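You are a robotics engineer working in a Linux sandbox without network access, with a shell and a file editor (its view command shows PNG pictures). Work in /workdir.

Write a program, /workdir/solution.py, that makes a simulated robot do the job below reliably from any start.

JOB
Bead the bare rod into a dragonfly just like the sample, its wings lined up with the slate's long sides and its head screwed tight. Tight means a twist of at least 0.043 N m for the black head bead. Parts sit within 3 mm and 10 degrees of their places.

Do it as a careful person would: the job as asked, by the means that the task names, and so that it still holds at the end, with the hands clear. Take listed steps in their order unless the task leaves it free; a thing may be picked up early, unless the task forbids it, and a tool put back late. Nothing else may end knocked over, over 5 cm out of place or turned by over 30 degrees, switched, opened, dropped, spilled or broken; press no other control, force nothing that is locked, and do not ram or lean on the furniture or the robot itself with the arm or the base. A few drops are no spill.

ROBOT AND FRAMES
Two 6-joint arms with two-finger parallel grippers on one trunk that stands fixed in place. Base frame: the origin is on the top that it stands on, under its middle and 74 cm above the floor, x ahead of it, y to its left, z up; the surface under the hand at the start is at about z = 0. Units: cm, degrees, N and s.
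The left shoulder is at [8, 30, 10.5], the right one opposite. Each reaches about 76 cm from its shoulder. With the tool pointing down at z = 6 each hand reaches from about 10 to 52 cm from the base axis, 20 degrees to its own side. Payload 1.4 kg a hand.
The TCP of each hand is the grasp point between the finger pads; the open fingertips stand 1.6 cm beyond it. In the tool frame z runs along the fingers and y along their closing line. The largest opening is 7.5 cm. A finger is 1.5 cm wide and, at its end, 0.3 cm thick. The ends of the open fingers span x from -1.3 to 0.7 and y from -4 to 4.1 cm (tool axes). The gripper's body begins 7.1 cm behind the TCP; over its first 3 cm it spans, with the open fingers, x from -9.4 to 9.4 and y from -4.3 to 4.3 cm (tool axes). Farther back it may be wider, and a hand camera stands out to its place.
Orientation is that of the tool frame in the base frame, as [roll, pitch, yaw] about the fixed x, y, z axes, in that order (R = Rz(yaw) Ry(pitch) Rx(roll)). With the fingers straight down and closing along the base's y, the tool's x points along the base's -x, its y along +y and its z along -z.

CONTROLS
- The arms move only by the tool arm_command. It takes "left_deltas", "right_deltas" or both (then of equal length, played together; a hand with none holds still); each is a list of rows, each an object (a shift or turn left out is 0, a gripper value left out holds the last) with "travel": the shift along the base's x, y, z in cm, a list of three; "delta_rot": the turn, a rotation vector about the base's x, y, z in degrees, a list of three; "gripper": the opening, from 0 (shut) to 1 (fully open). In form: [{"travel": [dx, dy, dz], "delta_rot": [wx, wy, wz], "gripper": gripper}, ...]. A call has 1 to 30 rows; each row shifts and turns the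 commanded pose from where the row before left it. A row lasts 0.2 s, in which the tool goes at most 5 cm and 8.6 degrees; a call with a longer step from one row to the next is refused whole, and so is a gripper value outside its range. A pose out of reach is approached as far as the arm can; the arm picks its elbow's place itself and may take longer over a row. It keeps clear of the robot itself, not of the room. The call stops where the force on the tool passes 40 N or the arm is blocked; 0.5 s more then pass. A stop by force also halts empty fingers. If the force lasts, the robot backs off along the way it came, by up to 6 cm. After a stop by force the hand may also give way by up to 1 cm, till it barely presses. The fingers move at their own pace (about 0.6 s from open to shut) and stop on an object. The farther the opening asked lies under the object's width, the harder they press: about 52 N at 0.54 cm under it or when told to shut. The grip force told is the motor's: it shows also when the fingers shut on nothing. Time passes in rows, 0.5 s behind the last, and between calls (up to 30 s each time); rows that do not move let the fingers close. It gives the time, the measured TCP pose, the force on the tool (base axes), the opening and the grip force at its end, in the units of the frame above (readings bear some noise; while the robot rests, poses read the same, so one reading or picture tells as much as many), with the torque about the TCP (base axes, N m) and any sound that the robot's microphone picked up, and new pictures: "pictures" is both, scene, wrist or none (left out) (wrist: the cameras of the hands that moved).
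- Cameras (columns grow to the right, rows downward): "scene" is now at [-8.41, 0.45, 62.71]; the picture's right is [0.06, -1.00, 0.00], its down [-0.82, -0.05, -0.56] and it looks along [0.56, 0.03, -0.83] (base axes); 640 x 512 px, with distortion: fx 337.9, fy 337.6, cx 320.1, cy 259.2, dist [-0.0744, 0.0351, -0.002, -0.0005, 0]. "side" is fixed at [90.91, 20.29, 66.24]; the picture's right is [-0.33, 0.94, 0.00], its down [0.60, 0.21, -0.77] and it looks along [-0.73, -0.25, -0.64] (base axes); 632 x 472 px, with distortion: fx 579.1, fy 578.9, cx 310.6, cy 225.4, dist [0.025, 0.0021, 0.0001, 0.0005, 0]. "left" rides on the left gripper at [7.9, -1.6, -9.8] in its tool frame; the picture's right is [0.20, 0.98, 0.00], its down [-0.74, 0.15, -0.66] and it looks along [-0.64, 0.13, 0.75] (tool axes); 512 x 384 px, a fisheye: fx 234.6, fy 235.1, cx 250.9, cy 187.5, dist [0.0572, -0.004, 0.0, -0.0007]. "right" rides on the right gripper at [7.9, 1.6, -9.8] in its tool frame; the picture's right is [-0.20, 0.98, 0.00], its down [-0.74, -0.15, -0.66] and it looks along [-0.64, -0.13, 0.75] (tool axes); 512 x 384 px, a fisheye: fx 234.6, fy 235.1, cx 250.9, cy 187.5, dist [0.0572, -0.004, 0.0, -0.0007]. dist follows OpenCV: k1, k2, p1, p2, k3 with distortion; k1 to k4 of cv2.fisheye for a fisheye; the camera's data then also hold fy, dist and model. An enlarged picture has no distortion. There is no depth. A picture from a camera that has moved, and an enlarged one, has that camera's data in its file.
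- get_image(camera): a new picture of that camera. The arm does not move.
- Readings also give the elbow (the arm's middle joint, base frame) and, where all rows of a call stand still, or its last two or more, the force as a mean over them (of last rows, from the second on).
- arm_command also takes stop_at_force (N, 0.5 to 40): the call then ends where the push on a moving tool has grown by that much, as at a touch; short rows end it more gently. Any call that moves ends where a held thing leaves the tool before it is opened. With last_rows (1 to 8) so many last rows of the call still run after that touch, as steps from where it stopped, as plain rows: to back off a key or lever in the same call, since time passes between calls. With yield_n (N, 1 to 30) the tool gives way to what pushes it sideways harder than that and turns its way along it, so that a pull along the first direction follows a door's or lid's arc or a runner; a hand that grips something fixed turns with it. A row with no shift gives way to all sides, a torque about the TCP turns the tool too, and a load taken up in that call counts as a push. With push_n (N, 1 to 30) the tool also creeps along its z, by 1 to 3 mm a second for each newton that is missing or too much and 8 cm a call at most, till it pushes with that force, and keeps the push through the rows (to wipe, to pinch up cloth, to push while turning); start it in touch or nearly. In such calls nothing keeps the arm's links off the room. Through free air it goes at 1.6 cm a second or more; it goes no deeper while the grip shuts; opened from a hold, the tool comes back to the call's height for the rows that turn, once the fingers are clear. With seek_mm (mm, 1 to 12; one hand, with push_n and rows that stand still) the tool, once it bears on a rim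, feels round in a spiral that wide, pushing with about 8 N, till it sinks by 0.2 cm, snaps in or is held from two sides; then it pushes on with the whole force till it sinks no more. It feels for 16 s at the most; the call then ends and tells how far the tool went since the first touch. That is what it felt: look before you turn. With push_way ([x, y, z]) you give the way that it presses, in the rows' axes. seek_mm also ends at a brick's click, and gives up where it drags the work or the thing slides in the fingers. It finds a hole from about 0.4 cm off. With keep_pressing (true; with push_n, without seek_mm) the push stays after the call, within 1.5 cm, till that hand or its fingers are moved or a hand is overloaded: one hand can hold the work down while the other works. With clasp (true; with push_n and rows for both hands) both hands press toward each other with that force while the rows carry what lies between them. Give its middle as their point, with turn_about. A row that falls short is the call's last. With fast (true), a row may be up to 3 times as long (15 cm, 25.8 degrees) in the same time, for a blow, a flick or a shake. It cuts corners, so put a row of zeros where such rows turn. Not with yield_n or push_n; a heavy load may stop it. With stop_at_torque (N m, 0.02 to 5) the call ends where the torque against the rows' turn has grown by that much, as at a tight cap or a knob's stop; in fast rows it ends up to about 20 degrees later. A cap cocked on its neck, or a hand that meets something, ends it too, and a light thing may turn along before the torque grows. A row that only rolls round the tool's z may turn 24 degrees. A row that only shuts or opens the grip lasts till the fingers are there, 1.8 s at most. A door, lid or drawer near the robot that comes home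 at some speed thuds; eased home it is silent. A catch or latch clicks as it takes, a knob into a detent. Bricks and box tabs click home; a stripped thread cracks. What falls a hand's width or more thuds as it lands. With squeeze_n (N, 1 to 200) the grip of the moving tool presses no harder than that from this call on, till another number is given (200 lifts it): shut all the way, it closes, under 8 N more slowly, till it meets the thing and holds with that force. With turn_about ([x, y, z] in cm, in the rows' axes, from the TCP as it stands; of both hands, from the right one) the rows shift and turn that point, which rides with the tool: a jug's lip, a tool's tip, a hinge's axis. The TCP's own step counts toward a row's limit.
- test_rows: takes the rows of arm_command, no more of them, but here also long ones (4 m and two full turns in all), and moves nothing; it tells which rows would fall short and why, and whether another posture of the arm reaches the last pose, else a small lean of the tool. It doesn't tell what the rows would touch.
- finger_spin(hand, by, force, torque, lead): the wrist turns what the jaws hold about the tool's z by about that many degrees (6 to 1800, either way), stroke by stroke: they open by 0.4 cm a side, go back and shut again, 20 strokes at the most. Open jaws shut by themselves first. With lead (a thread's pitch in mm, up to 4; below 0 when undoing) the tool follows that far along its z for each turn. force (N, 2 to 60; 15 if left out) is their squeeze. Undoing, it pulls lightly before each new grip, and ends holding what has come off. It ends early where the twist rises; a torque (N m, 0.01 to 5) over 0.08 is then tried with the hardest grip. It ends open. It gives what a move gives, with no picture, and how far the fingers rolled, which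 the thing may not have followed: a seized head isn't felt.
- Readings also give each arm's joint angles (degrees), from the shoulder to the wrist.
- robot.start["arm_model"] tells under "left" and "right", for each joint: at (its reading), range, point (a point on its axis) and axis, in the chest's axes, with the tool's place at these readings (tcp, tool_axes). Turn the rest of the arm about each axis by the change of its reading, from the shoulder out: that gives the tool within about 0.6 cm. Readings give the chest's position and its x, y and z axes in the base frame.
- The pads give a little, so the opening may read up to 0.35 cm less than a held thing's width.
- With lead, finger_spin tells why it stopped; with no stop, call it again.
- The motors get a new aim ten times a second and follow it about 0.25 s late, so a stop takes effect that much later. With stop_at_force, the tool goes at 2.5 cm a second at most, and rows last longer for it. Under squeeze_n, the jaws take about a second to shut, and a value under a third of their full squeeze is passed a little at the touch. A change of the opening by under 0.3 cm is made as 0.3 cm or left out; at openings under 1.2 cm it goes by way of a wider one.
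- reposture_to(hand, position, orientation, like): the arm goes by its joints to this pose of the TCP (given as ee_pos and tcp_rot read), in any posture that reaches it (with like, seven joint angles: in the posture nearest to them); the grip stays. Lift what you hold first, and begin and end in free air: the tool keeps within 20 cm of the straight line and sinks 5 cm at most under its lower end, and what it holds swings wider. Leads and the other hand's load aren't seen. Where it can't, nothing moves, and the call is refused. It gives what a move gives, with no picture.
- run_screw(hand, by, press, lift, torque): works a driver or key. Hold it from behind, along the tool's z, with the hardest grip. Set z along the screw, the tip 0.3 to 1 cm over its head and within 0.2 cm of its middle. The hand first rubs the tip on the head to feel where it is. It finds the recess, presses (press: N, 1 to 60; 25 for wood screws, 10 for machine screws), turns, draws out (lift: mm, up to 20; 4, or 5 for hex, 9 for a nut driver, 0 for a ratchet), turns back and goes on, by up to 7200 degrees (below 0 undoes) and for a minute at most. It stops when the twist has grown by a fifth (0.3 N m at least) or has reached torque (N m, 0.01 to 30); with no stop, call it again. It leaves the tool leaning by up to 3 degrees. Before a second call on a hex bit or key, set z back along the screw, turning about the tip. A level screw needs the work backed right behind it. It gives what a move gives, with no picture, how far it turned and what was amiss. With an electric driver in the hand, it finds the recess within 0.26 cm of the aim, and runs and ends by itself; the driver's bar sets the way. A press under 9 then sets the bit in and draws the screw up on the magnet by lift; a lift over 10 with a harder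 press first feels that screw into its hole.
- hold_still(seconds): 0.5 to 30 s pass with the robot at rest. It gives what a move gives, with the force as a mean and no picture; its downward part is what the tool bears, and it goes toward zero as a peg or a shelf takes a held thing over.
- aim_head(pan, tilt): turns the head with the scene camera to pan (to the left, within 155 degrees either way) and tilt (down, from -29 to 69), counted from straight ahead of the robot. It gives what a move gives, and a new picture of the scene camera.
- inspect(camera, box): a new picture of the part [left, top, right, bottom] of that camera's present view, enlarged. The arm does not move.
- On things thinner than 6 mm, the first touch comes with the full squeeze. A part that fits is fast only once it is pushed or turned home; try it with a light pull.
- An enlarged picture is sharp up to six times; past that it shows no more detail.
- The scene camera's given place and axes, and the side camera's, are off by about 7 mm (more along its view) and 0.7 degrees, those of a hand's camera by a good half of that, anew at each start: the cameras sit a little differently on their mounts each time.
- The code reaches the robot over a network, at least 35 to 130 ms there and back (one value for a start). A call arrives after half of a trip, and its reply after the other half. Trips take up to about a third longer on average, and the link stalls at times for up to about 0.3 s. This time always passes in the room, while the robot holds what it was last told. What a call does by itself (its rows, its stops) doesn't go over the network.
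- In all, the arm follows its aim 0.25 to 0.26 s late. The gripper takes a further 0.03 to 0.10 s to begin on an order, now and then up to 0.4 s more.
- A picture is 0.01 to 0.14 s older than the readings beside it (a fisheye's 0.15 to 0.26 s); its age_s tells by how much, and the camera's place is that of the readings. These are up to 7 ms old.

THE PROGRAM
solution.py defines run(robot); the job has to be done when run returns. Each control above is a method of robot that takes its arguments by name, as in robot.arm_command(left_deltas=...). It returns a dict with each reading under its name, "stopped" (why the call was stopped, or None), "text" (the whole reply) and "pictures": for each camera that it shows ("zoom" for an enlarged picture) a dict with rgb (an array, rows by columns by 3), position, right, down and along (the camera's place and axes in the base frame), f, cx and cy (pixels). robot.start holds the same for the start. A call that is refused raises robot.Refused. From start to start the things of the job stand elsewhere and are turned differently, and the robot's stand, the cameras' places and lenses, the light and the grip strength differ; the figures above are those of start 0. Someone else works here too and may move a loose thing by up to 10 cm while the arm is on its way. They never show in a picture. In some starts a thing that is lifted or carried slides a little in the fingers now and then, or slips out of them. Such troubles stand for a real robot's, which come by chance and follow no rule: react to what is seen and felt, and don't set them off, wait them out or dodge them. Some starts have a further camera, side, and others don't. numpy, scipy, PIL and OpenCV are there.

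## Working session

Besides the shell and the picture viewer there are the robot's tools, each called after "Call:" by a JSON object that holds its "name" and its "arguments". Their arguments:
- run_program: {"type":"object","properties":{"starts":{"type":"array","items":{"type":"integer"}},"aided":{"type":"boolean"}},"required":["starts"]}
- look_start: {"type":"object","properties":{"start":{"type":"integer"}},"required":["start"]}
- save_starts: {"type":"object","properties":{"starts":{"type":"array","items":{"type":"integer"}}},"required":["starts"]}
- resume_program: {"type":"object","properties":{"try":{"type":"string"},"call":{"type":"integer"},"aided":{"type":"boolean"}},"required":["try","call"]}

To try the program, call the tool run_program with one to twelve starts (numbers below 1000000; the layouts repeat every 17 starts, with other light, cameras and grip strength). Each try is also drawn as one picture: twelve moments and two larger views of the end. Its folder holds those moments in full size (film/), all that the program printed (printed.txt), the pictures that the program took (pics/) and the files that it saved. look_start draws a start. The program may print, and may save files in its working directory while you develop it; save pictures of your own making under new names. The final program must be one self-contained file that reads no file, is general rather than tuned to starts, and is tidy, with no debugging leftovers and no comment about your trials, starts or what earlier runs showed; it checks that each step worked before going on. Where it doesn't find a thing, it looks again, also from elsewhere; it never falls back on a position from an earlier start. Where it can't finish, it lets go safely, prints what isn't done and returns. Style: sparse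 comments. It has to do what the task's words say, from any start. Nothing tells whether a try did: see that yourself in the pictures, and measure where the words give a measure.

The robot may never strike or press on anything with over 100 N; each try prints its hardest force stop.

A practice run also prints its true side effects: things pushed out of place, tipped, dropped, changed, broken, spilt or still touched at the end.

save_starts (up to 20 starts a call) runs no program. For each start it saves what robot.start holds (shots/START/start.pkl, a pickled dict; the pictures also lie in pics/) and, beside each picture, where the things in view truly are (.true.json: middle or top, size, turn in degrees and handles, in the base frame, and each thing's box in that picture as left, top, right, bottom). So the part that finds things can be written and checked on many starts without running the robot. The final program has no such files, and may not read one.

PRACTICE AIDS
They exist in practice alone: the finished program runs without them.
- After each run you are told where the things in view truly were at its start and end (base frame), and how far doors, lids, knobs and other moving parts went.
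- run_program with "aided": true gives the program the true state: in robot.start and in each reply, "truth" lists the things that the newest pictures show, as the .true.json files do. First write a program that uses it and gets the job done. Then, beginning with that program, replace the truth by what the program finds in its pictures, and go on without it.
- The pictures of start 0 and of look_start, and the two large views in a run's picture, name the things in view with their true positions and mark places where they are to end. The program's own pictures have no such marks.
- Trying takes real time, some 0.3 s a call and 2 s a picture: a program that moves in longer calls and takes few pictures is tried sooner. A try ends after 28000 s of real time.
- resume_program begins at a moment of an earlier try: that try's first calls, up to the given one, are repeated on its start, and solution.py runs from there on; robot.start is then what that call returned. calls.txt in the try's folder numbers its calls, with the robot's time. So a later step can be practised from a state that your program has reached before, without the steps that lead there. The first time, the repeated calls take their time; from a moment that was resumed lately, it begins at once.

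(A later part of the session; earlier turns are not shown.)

```bash
cd /workdir && cat src/c_arm.py && cat src/e_room.py && cat src/f_bench.py
```

```text
# ---------------------------------------------------------------- one arm

FULL_OPENING = 7.5
CORNER = np.array([0.7, 0, 1.6])  # the fingertips' lowest edge when the tool leans forward
FINGER_OUTLINE = np.array([[-0.7, 0, 0], [0, 0, 0], [0, 0.11, 0], [0, 0.16, 0.06], [0, 0.24, 0.07], [0, 0.31, 0.02],
                           [0, 0.36, -0.12]])
STICTION = np.array([0.42, 1.3, 0.72, 0.9, 0.72, 0.7])  # how far a joint's command has to lead it
ROCKING = np.outer(np.repeat(np.linspace(1.4, 0.8, 9) * (-1) ** np.arange(9), 2), STICTION * [1, -1, 1, 1, 1, 1])
ERROR_SPREADS = np.array([1, 1, 1.2, 2, 2, 2, 1.2, 0.9, 0.5])


class Setback(Exception):
    """A step didn't work; it takes a fresh look before going on."""


class Arm:
    def __init__(self, robot, name):
        self.robot, self.name, self.side = robot, name, 1 if name == 'left' else -1
        start = robot.start
        chest = Pose(np.array(start['chest position']), np.array(start['chest axes']).T)
        self.chain = self.nominal = Chain(start['arm_model'][name], chest)
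        self.sightings, self.errors = [], np.zeros(9)
        self.read(start)
        self.aim, self.aim_doubt = self.q.copy(), np.full(6, 0.3)  # where the last command would rest, friction apart
        self.lens = View(start['pictures'][name])
        self.mount = self.told.inverse() @ self.lens.pose
        self.load = None  # the part in the jaws, posed in the tool's frame
        self.rod_offset = np.zeros(3)  # from where the head camera saw the rod to where this hand sees it
        self.watching = False

    def read(self, reply):
        def value(key):
            return np.array(reply[f'{self.name}_{key}'])

        self.told = Pose(value('ee_pos'), Rotation.from_euler('xyz', value('tcp_rot'), degrees=True).as_matrix())
        self.q = value('joint angles')[Chain.USED]
        self.width = float(value('width'))
        self.force, self.torque = value('wrist_force'), value('wrist_torque')

    @property
    def tool(self):
        return self.chain.pose(self.q) @ self.nominal.pose(self.q).inverse() @ self.told

    def solve(self, poses, seed=None):
        return self.chain.solve(poses, seed)

    def nearest(self, goal, point=CORNER, seed=None):
        """The posture for the goal; where a joint's end is in the way, the point gets there with the tool turned a little."""
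        for _ in range(4):
            (seed,), (ok,) = self.solve([goal], seed)
            if ok:
                break
            R = self.chain.pose(seed).R
            goal = Pose(goal.out(point) - R @ point, R)
        return seed

    def slack(self, q):
        return np.minimum(q - self.chain.low, self.chain.high - q).min(-1)

    def bearing_of(self, point):
        return bearing(point - self.chain.base)

    def distance_of(self, point):
        return norm((point - self.chain.base)[..., :2], axis=-1)

    def learn(self, seen, known, spots=(5 * Z, -5 * Z), depth_weight=1.0):
        """Fits the arm's errors to all that its camera has seen of things whose poses are known."""
        self.sightings += [(self.q, self.tool.into(seen.out(spot)), known.out(spot), [depth_weight]) for spot in spots]
        q, local, places, weights = map(np.array, zip(*self.sightings))
        sights = unit(local - self.mount.p)

        def misfit(errors):
            p, R, _, _ = self.nominal.adjusted(errors).forward(q)
            misses = np.einsum('nij,ni->nj', R, places - p) - local
            misses -= sights * np.sum(misses * sights, 1, keepdims=True) * (1 - weights)
            return np.r_[misses.ravel() / 0.25, errors / ERROR_SPREADS]

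        self.errors = least_squares(misfit, self.errors, loss='soft_l1', f_scale=1.5).x
        self.chain = self.nominal.adjusted(self.errors)

    def play(self, postures, opening=None, **options):
        """Commands the postures, one to a row. False where a torque stop ended it."""
        postures = np.array(postures)
        for first in range(0, len(postures), 30):
            part = postures[first:first + 30]
            p, R, _, _ = self.nominal.forward(np.vstack([self.aim, part]))
            turns = turn_of(R[1:] @ R[:-1].transpose(0, 2, 1))
            rows = [{'travel': a.tolist(), 'delta_rot': b.tolist()} for a, b in zip(np.diff(p, axis=0), turns)]
            if opening is not None:
                rows[0]['gripper'] = float(np.clip(opening / FULL_OPENING, 0, 1))
            reply = self.robot.arm_command(**{f'{self.name}_deltas': rows}, **options)
            self.read(reply)
            stopped = reply['stopped'] or 'out of reach' * ('out of reach' in reply['text'])
            self.aim_doubt += 1 if stopped else 0.005 + (0.01 * norm(part[-1] - self.aim)) ** 2
            self.aim = self.q.copy() if stopped else part[-1]
            if 'torque grew' in stopped:
                return False
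            if stopped:
                raise Setback(f'the {self.name} arm was held up: {stopped}')
        return True

    def follow(self, path, speed=3.5, **options):
        """Goes through the postures at speed (cm a row), leading each joint by its friction."""
        path = np.vstack([self.q, path])
        fine = np.vstack([np.linspace(a, b, 12, endpoint=False) for a, b in zip(path, path[1:])] + [path[-1:]])
        p, R, _, _ = self.chain.forward(fine)
        turns = norm(turn_of(R[1:] @ R[:-1].transpose(0, 2, 1)), axis=1)
        clock = np.r_[0, np.cumsum(np.maximum(norm(np.diff(p, axis=0), axis=1) / speed, turns / 5) + 1e-6)]
        count = int(np.ceil(clock[-1])) + 2
        pace = np.minimum(1, np.minimum(np.arange(count) + 1, count - np.arange(count)) / 3)
        ticks = np.cumsum(pace) / pace.sum() * clock[-1]
        rows = np.stack([np.interp(ticks, clock, column) for column in fine.T], 1)
        way = np.clip(np.diff(np.vstack([self.q, rows]), axis=0) / pace[:, None] * pace.sum() / 0.4, -1, 1)
        led = rows + way * STICTION
        arrived = self.play(self.short_steps([*led, led[-1], led[-1], rows[-1]]), **options)
        self.correct_aim(0.5, arrived & (np.abs(way[-1]) == 1))
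        return arrived

    def correct_aim(self, scatter, moved=True):
        """Commands are relative, so where the joints come to rest shows how the true aim differs."""
        gain = moved * self.aim_doubt / (self.aim_doubt + scatter ** 2)
        self.aim = self.aim + gain * np.clip(self.q - self.aim, -3, 3)
        self.aim_doubt *= 1 - gain

    def short_steps(self, postures):
        p, R, _, _ = self.nominal.forward(np.vstack([self.aim, postures]))
        sizes = np.maximum(norm(np.diff(p, axis=0), axis=1) / 4.7,
                           norm(turn_of(R[1:] @ R[:-1].transpose(0, 2, 1)), axis=1) / 8.2)
        return np.vstack([np.linspace(a, b, int(size) + 2)[1:] for a, b, size in zip([self.aim, *postures], postures, sizes)])

    def glide(self, goal, speed=1.5, **options):
        """Goes in a straight line, as far as the arm reaches."""
        start = self.tool
        twist = turn_of(goal.R @ start.R.T)
        shares = np.linspace(0, 1, int(norm(goal.p - start.p) / 2 + norm(twist) / 8) + 2)[1:]
        path, _ = self.solve([Pose(start.p + s * (goal.p - start.p), turn(s * twist) @ start.R) for s in shares], self.q)
        self.follow(path, speed, **options)

    def settle(self, goal, across, height, tries, point=CORNER):
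        """Rocks the joints about their goal, less and less, so that friction can't hold them off it."""
        q = self.nearest(goal, point, self.q)
        for _ in range(tries):
            miss = goal.out(point) - self.tool.out(point)
            if norm(miss[:2]) < across and abs(miss[2]) < height and np.abs(q - self.q).max() < 2:
                break
            lag = np.outer(np.clip(0.85 - np.arange(len(ROCKING)) / 7, 0, 1), self.q - q)
            self.play(self.short_steps([*(q + lag + ROCKING), q]))
            self.correct_aim(0.2)

    def shoulder_sweep(self, point):
        """How a point of the tool shifts for one degree of the shoulder."""
        _, _, joints, axes = self.chain.forward(self.q)
        return np.radians(np.cross(axes[0, 1], self.tool.out(point) - joints[0, 1]))

    def rise(self, point=CORNER):
        """How a point of the tool shifts while the shoulder lifts it by 1 cm."""
        sweep = self.shoulder_sweep(point)
        return sweep / sweep[2]

    def raised(self, pose, height, point=CORNER):
        """The pose from which the shoulder alone lowers the point by that height into the given one."""
        _, _, joints, axes = self.chain.forward(self.q)
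        return pose.turned(turn(axes[0, 1] * height / self.shoulder_sweep(point)[2]), joints[0, 1])

    def sink(self, depth, boost=0):
        """Lowers the hand by the shoulder alone, which keeps it from straying sideways."""
        change = np.eye(6)[1] * -depth / self.shoulder_sweep(CORNER)[2]
        led = self.q + change + np.sign(change) * STICTION * (1 + boost)
        self.play(self.short_steps([led, led, led, self.q + change]))

    def sink_to(self, height):
        """Brings the fingertips to that height without rocking them."""
        boost = -0.15
        for attempt in range(6):
            depth = self.tool.out(CORNER)[2] - height
            if abs(depth) < 0.12 + 0.02 * attempt or boost > 0.4:
                break
            self.sink(depth, boost)
            boost += 0.15 * np.sign((self.tool.out(CORNER)[2] - height) * depth)

    def press_down(self, force):
        self.play([self.aim] * 12, push_n=force, push_way=[0, 0, -1], keep_pressing=True)
        self.aim_doubt += 4

    def grip(self, opening, squeeze=200):
        self.play([self.aim] * 2, opening, squeeze_n=squeeze)

    def look(self, point, zoom=6):
        self.lens.pose = self.tool @ self.mount
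        return enlarge(self.robot, self.name, self.lens, point, np.array([512, 512]) / zoom)

    def cover(self, middle, camera):
        """Tells which points, given from the middle of a thing in the jaws, the fingers hide from the camera."""
        tool, half = self.tool, self.width / 2
        eye = tool.into(camera)

        def hidden(offsets):
            points = middle + offsets @ tool.R
            covered = (offsets[:, 2] > 0.3) & (norm(offsets, axis=1) < 1.4) & (half < 1.25)  # between closed fingers the top is in deep shade
            for y in (-half - 0.4, -half, half, half + 0.4):
                share = (y - points[:, 1]) / (eye[1] - points[:, 1] + 1e-9)
                x, _, z = (points + share[:, None] * (eye - points) - CORNER).T
                covered |= (share > 0) & (x < 0.1) & (z < 0.1) & (x > 1.1 * z - 1.3)
            return covered

        return hidden

    def calibrate(self):
        """Finds the camera's place on the hand from the two fingertips."""
        tips, found = [CORNER + side * self.width / 2 * Y for side in (-1, 1)], []
        for tip in tips:
            view = self.look(self.tool.out(tip))
            view.pose = self.mount
            found.append((view, find_fingertip(view, tip)))
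        if any(pixel is None for _, pixel in found):
            return False

        def moved(x):
            return Pose(self.mount.p + x[:3], turn(x[3:]) @ self.mount.R)

        def misfit(x):
            for view, _ in found:
                view.pose = moved(x)
            return np.concatenate([view.pixels(tip) - pixel for tip, (view, pixel) in zip(tips, found)] + [x / 0.4])

        x = least_squares(misfit, np.zeros(6)).x
        if norm(x[:3]) > 2.3 or norm(x[3:]) > 2.5:
            return False
        self.mount = moved(x)
        return True


def enlarge(robot, camera, lens, point, size):
    size = np.minimum(size, lens.size)
    middle = np.clip(lens.pixels(point), size / 2, lens.size - size / 2)
    box = np.r_[middle - size / 2, middle + size / 2].round().astype(int).tolist()
    return View(robot.inspect(camera=camera, box=box)['pictures']['zoom'], lens.pose)


def find_fingertip(view, tip):
    """The pixel where the pad's edge meets the end of the dark finger."""
    side = np.sign(tip[1])
    corners = view.pixels(tip + FINGER_OUTLINE * [1, side, 1])
    value, origin = view.hsv[..., 2] * 70, view.pixels(tip)
    gx, gy = cv2.Sobel(value, -1, 1, 0) / 8, cv2.Sobel(value, -1, 0, 1) / 8
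    grid = np.dstack(np.meshgrid(*[np.arange(-180, 181)] * 2))
    votes = []
    for a, b in zip(corners, corners[1:]):
        normal = side * unit(b - a)[::-1] * [1, -1]
        rise = strength(np.maximum(gx * normal[0] + gy * normal[1], 0)).astype(np.float32)
        votes += [sample(rise, grid + pixel) for pixel in np.linspace(a, b, int(norm(b - a) ** 0.6) + 2)[1:-1]]
    votes = np.mean(votes, 0)
    return origin + grid.reshape(-1, 2)[votes.argmax()] if votes.max() > 0.3 else None
# ---------------------------------------------------------------- keeping clear of things

FINGER_BALLS = np.array([(x, 0, z, r) for z, r in ((1.45, 0.16), (0.95, 0.24), (0.3, 0.35), (-0.7, 0.52), (-2.1, 0.78), (-4, 1.1))
                         for x in np.linspace(0.7 - r, 1.18 * z - 2.4 + 1.5 * r, 3)])
HAND_BALLS = np.array([(x, y, -7.5, 2.2) for x in (-1.3, -4.4, -7.5) for y in (-2.2, 0, 2.2)]
                      + [(-4.4, 0, z, 3.2) for z in (-11.5, -14.5, -17.5, -20.5)]
                      + [(-8, 0, -16.6, 2.6), (1, 0, -12.5, 1), (3.5, 0, -12, 1), (6, 0, -11.5, 1)])
LINK_RADIUS, SHOULDER_RADIUS = 3.8, 4.5
ARM_GAP = 1.8  # the room that the robot itself wants between its arms
TABLE = Part(Shape('table', block([300, 300, 20]), None), Pose(-10 * Z, np.eye(3)))
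FIXTURES = [*(Part(Shape('trunk', lathe([(r, 0), (r, top)]), None), Pose(0 * Z, np.eye(3))) for r, top in ((5.5, 9), (3.6, 75))),
            *(Part(Shape('wall', block([20, 300, 200]), None), Pose((room + 10) * heading(way), turn(Z * way)))
              for way, room in ((90, 45.3), (-90, 45.3), (180, 25)))]


def finger_balls(opening):
    return np.vstack([FINGER_BALLS + np.outer(side * (opening / 2 + FINGER_BALLS[:, 3]), [0, 1, 0, 0]) for side in (1, -1)])


def body(arm, q, opening, load=None):
    """Middles and radii of balls that cover the arm in each posture; those of the fingers come first."""
    balls = [finger_balls(opening), HAND_BALLS, [(8.9, -1.8 * arm.side, -11, 1.7)]]
    if load:
        spots = [0 * Z] + [blade.points.mean(0) * k for blade in load.shape.blades for k in (0.5, 1, 1.55)]
        balls.append(np.c_[load.pose.out(spots), np.full(len(spots), 1.1)])
    balls = np.vstack(balls)
    p, R, joints, axes = arm.chain.forward(q)
    shoulder, elbow, wrist = joints.transpose(1, 0, 2)[1:4]
    crook = elbow + 0.15 * (wrist - elbow) + 0.2 * np.cross(wrist - elbow, axes[:, 2])
    links = np.concatenate([np.linspace(shoulder, elbow, 7, axis=1)[:, 1:-1], np.linspace(crook, wrist, 6, axis=1),
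                            np.linspace(elbow - 5.2 * axes[:, 2], elbow + 5.2 * axes[:, 2], 3, axis=1)], 1)
    middles = np.concatenate([p[:, None] + balls[:, :3] @ R.transpose(0, 2, 1), links], 1)
    return middles, np.r_[balls[:, 3], np.full(links.shape[1], LINK_RADIUS)]


def distance_to(parts, points, cap=9.0):
    """From each point to the nearest of the parts."""
    flat = np.reshape(points, (-1, 3))
    nearest = np.full(len(flat), cap)
    for part in parts:
        for solid in (part.shape, *part.shape.blades):
            low, high = solid.points.min(0), solid.points.max(0)
            rounding = solid.radius if solid is part.shape and len(solid.points) > 8 else 0
            corners = part.pose.out(block(high - low) + (high + low) / 2)
            near = np.flatnonzero(flat[:, 2] < corners[:, 2].max() + cap)
            near = near[np.abs(flat[near, 1] - corners[:, 1].mean()) < np.ptp(corners[:, 1]) / 2 + cap]
            x, y, z = (np.abs(part.pose.into(flat[near]) - (high + low) / 2) - (high - low) / 2).T
            aside = outside(x + rounding, y + rounding) - rounding
            nearest[near] = np.minimum(nearest[near], outside(aside, z))
    return nearest.reshape(np.shape(points)[:-1])


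def outside(a, b):
    return np.hypot(np.maximum(a, 0), np.maximum(b, 0)) + np.minimum(np.maximum(a, b), 0)


def clearance(arm, q, opening, parts, load=None, other=None):
    """The room around the arm in each posture; other is a second arm with its posture."""
    middles, radii = body(arm, q, opening, load)
    to_shoulder = norm(middles - arm.chain.forward(q)[2][:, 1:2], axis=2) - SHOULDER_RADIUS
    room = (np.minimum(distance_to(parts, middles), np.where(radii < LINK_RADIUS, to_shoulder, 99)) - radii).min(1)
    if other:
        theirs, their_radii = body(*other, other[0].width)
        gaps = cdist(middles.reshape(-1, 3), theirs[0]) - their_radii - ARM_GAP
        room = np.minimum(room, (gaps.min(1).reshape(len(room), -1) - radii).min(1))
    return room


def find_path(arm, goal, room_at, margin, rng):
    """Postures that lead to the goal with the margin kept, except close to both ends."""
    ends = np.array([arm.q, goal])
    end_room, vias = np.minimum(room_at(ends), margin) - 0.15, []
    for q in ends:
        pose = arm.chain.pose(q)
        back = unit((arm.chain.base - pose.p) * [1, 1, 0])
        vias += [pose.shifted(Z * up + back * out) for up in (0.5, 5, 10, 16, 23) for out in (0, 5, 12)]
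    for share, reach, z, tilt in rng.uniform([-0.3, 22, 10, 30], [1.3, 58, 34, 70], (60, 4)):
        way = np.interp(share, [-0.3, 1.3], np.sort([bearing(arm.chain.pose(q).p - arm.chain.base) for q in ends]) + [-20, 20])
        vias.append(Pose(arm.chain.base * [1, 1, 0] + reach * heading(way) + Z * z, attitude(way, tilt)))
    vias = arm.chain.solve(vias)[0]
    nodes = np.vstack([ends, vias[room_at(vias) > min(margin, end_room.min() + 0.5)]])
    places = arm.chain.forward(nodes)[0]
    lengths = cdist(places, places) + 0.2 * cdist(nodes, nodes) + 3
    checked = set()
    for _ in range(250):
        _, came_from = dijkstra(lengths, indices=1, return_predecessors=True)
        if came_from[0] < 0:
            break
        path = [0]
        while path[-1] != 1:
            path.append(came_from[path[-1]])
        for a, b in sorted(set(zip(path, path[1:])) - checked):
            q = np.linspace(nodes[a], nodes[b], int(lengths[a, b] / 1.5))
            needed = np.minimum(margin, (end_room + 0.12 * cdist(arm.chain.forward(q)[0], places[:2])).min(1))
            if np.any(room_at(q) < needed):
                lengths[a, b] = lengths[b, a] = 0
                break
            checked.add((a, b))
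        else:
            return nodes[path[1:]]
    return None
# ---------------------------------------------------------------- both arms at the table


def full_name(shape):
    return 'black head bead' if shape is HEAD else f'{shape.name} {"wings" if shape.blades else "bead"}'


class Bench:
    """Knows where things are, and moves the arms among them."""

    def __init__(self, robot):
        self.robot, self.rng = robot, np.random.default_rng(0)
        self.arms = [Arm(robot, 'left'), Arm(robot, 'right')]
        self.lens = self.board = self.stand = self.sample = None
        self.order, self.done, self.parts, self.pegs = [], 0, [], []
        self.readings = []  # of the sample
        self.tried = None  # the place in the order of the last part that was brought to the rod
        self.turned, self.tight = 0, False  # of the head
        self.whim = 0  # how much chance goes into choices, so that what failed is tried in another way

    def other(self, arm):
        return self.arms[arm is self.arms[0]]

    def tip(self, arm):
        return self.stand.p + Z * ROD_LENGTH + arm.rod_offset

    def stack(self, arm=None):
        """All the parts in their places on the rod, as that hand or the head camera sees it."""
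        return stacked(self.stand.shifted(arm.rod_offset if arm else 0), self.order)

    def floors(self):
        return [TABLE, Part(BOARD, self.board)]

    def stands(self):
        """Both slates with their rods, and what is on them."""
        things = stacked(self.sample, self.order or self.readings[0][0])
        things += self.stack()[:self.done]
        for slate in (self.stand, self.sample):
            things += [Part(SLATE, slate), Part(rod_shape(ROD_LENGTH), slate.shifted(Z * ROD_LENGTH))]
        return things

    def things(self, but=None):
        return FIXTURES + self.stands() + self.pegs + [part for part in self.parts if part is not but]

    def travel(self, arm, goal, opening=None, make_way=True):
        other, things = self.other(arm), self.floors() + self.things()

        def room_at(q):
            return clearance(arm, q, max(arm.width, opening or 0), things, arm.load, (other, other.q))

        blocked = make_way and clearance(arm, goal, arm.width, [], arm.load, (other, other.q))[0] < 2.5
        for margin in () if blocked else (3, 2) if make_way else (3, 2, 1):
            path = find_path(arm, goal, room_at, margin, self.rng)
            if path is not None:
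                arm.watching, arm.rod_offset = False, np.zeros(3)
                arm.follow(path, 2.5 if arm.load else 3.5, opening=opening)
                return
        if not make_way:
            raise Setback(f'the {arm.name} arm has no free way')
        self.park(other)
        self.travel(arm, goal, opening, make_way=False)

    def park(self, arm):
        goal = arm.chain.solve([Pose(arm.chain.base + [16, 3 * arm.side, 18], attitude(10 * arm.side, 50))])[0][0]
        if self.stand is None:
            arm.follow([goal])
        elif np.abs(goal - arm.q).max() > 4:
            self.travel(arm, goal, make_way=False)

    def park_both(self):
        for arm in sorted(self.arms, key=lambda a: -a.tool.p[2]):
            self.park(arm)

    def survey(self):
        """Finds everything anew with the head camera."""
        self.park_both()
        for pan, tilt in ((0, 56), (14, 52), (-14, 60)):
            lens = View(self.robot.aim_head(pan=pan, tilt=tilt)['pictures']['scene'])
            view = mosaic(self.robot, lens, 31)
            board = find_board(view)
            slates = find_slates(view, board) if board else []
            if len(slates) == 2:
                break
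        else:
            raise Setback('the board with its two slates was not found')
        lens.pose = view.pose
        self.lens, self.board, (self.stand, self.sample) = lens, board, slates
        if not self.order:
            self.readings.append(read_stack(view, self.sample))
        self.parts = find_parts(view, board, self.stands(), SHAPES.values())
        self.pegs = find_pegs(view, board, self.parts)

    def look_at_stand(self):
        """An enlarged picture of the stand, whose pose is found anew in it."""
        self.park_both()
        middle = self.stand.p + Z * ROD_LENGTH / 2
        view = enlarge(self.robot, 'scene', self.lens, middle, np.array([25, 21]) * self.lens.scale_at(middle))
        pose, score = fit_slate(view, search(view, SLATE, self.stand, 2, count=1)[0])
        if score < 0.25:
            raise Setback('the stand is not where it was')
        self.stand = pose
        return view

    def move_to_see(self, point, skip=0):
        """Brings a hand's camera to a free place that faces the point, and gives that arm."""
        options = []
        for arm in self.arms:
            ways = [(arm.bearing_of(point) + swing, tilt, distance)
                    for swing in (0, -25, 25) for tilt in (15, 25, 5) for distance in (22, 28)]
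            poses = [Pose(point, attitude(way, tilt)) @ Pose(distance * unit([0.2, 0, -1]), np.eye(3)) for way, tilt, distance in ways]
            q, ok = arm.solve([pose.shifted(-pose.R @ arm.mount.p) for pose in poses])
            ok &= clearance(arm, q, FULL_OPENING, self.floors() + self.things()) > 2.5
            options += [(k + abs(arm.distance_of(point) - 45), arm, q[k]) for k in np.flatnonzero(ok)]
        if len(options) <= skip:
            return None
        _, arm, goal = sorted(options, key=lambda option: option[0])[skip]
        self.travel(arm, goal, FULL_OPENING)
        return arm

    def search_by_hand(self, shape):
        """Looks where the head camera doesn't see: behind the stands first, then all over the table."""
        spots = [slate.p * [1, 1, 0] + k * unit((slate.p - self.lens.pose.p) * [1, 1, 0])
                 for k in (13, 7) for slate in (self.sample, self.stand)]
        spots += [np.array([x, y, 0.]) for x in (30, 48, 66, 14) for y in (-36, -18, 0, 18, 36)]
        for spot in spots:
            arm = self.move_to_see(spot)
            if arm:
                found = find_parts(arm.look(spot, 2), self.board, self.stands(), rivals(shape))
                found = [part for part in found if part.shape is shape and part.score > 0.55
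                         and distance_to(self.things(), part.pose.p) > 0.3]
                if found:
                    self.parts.append(Part(shape, found[0].pose, surveyed=False))
                    return
        raise Setback(f'no {full_name(shape)} was found')
```

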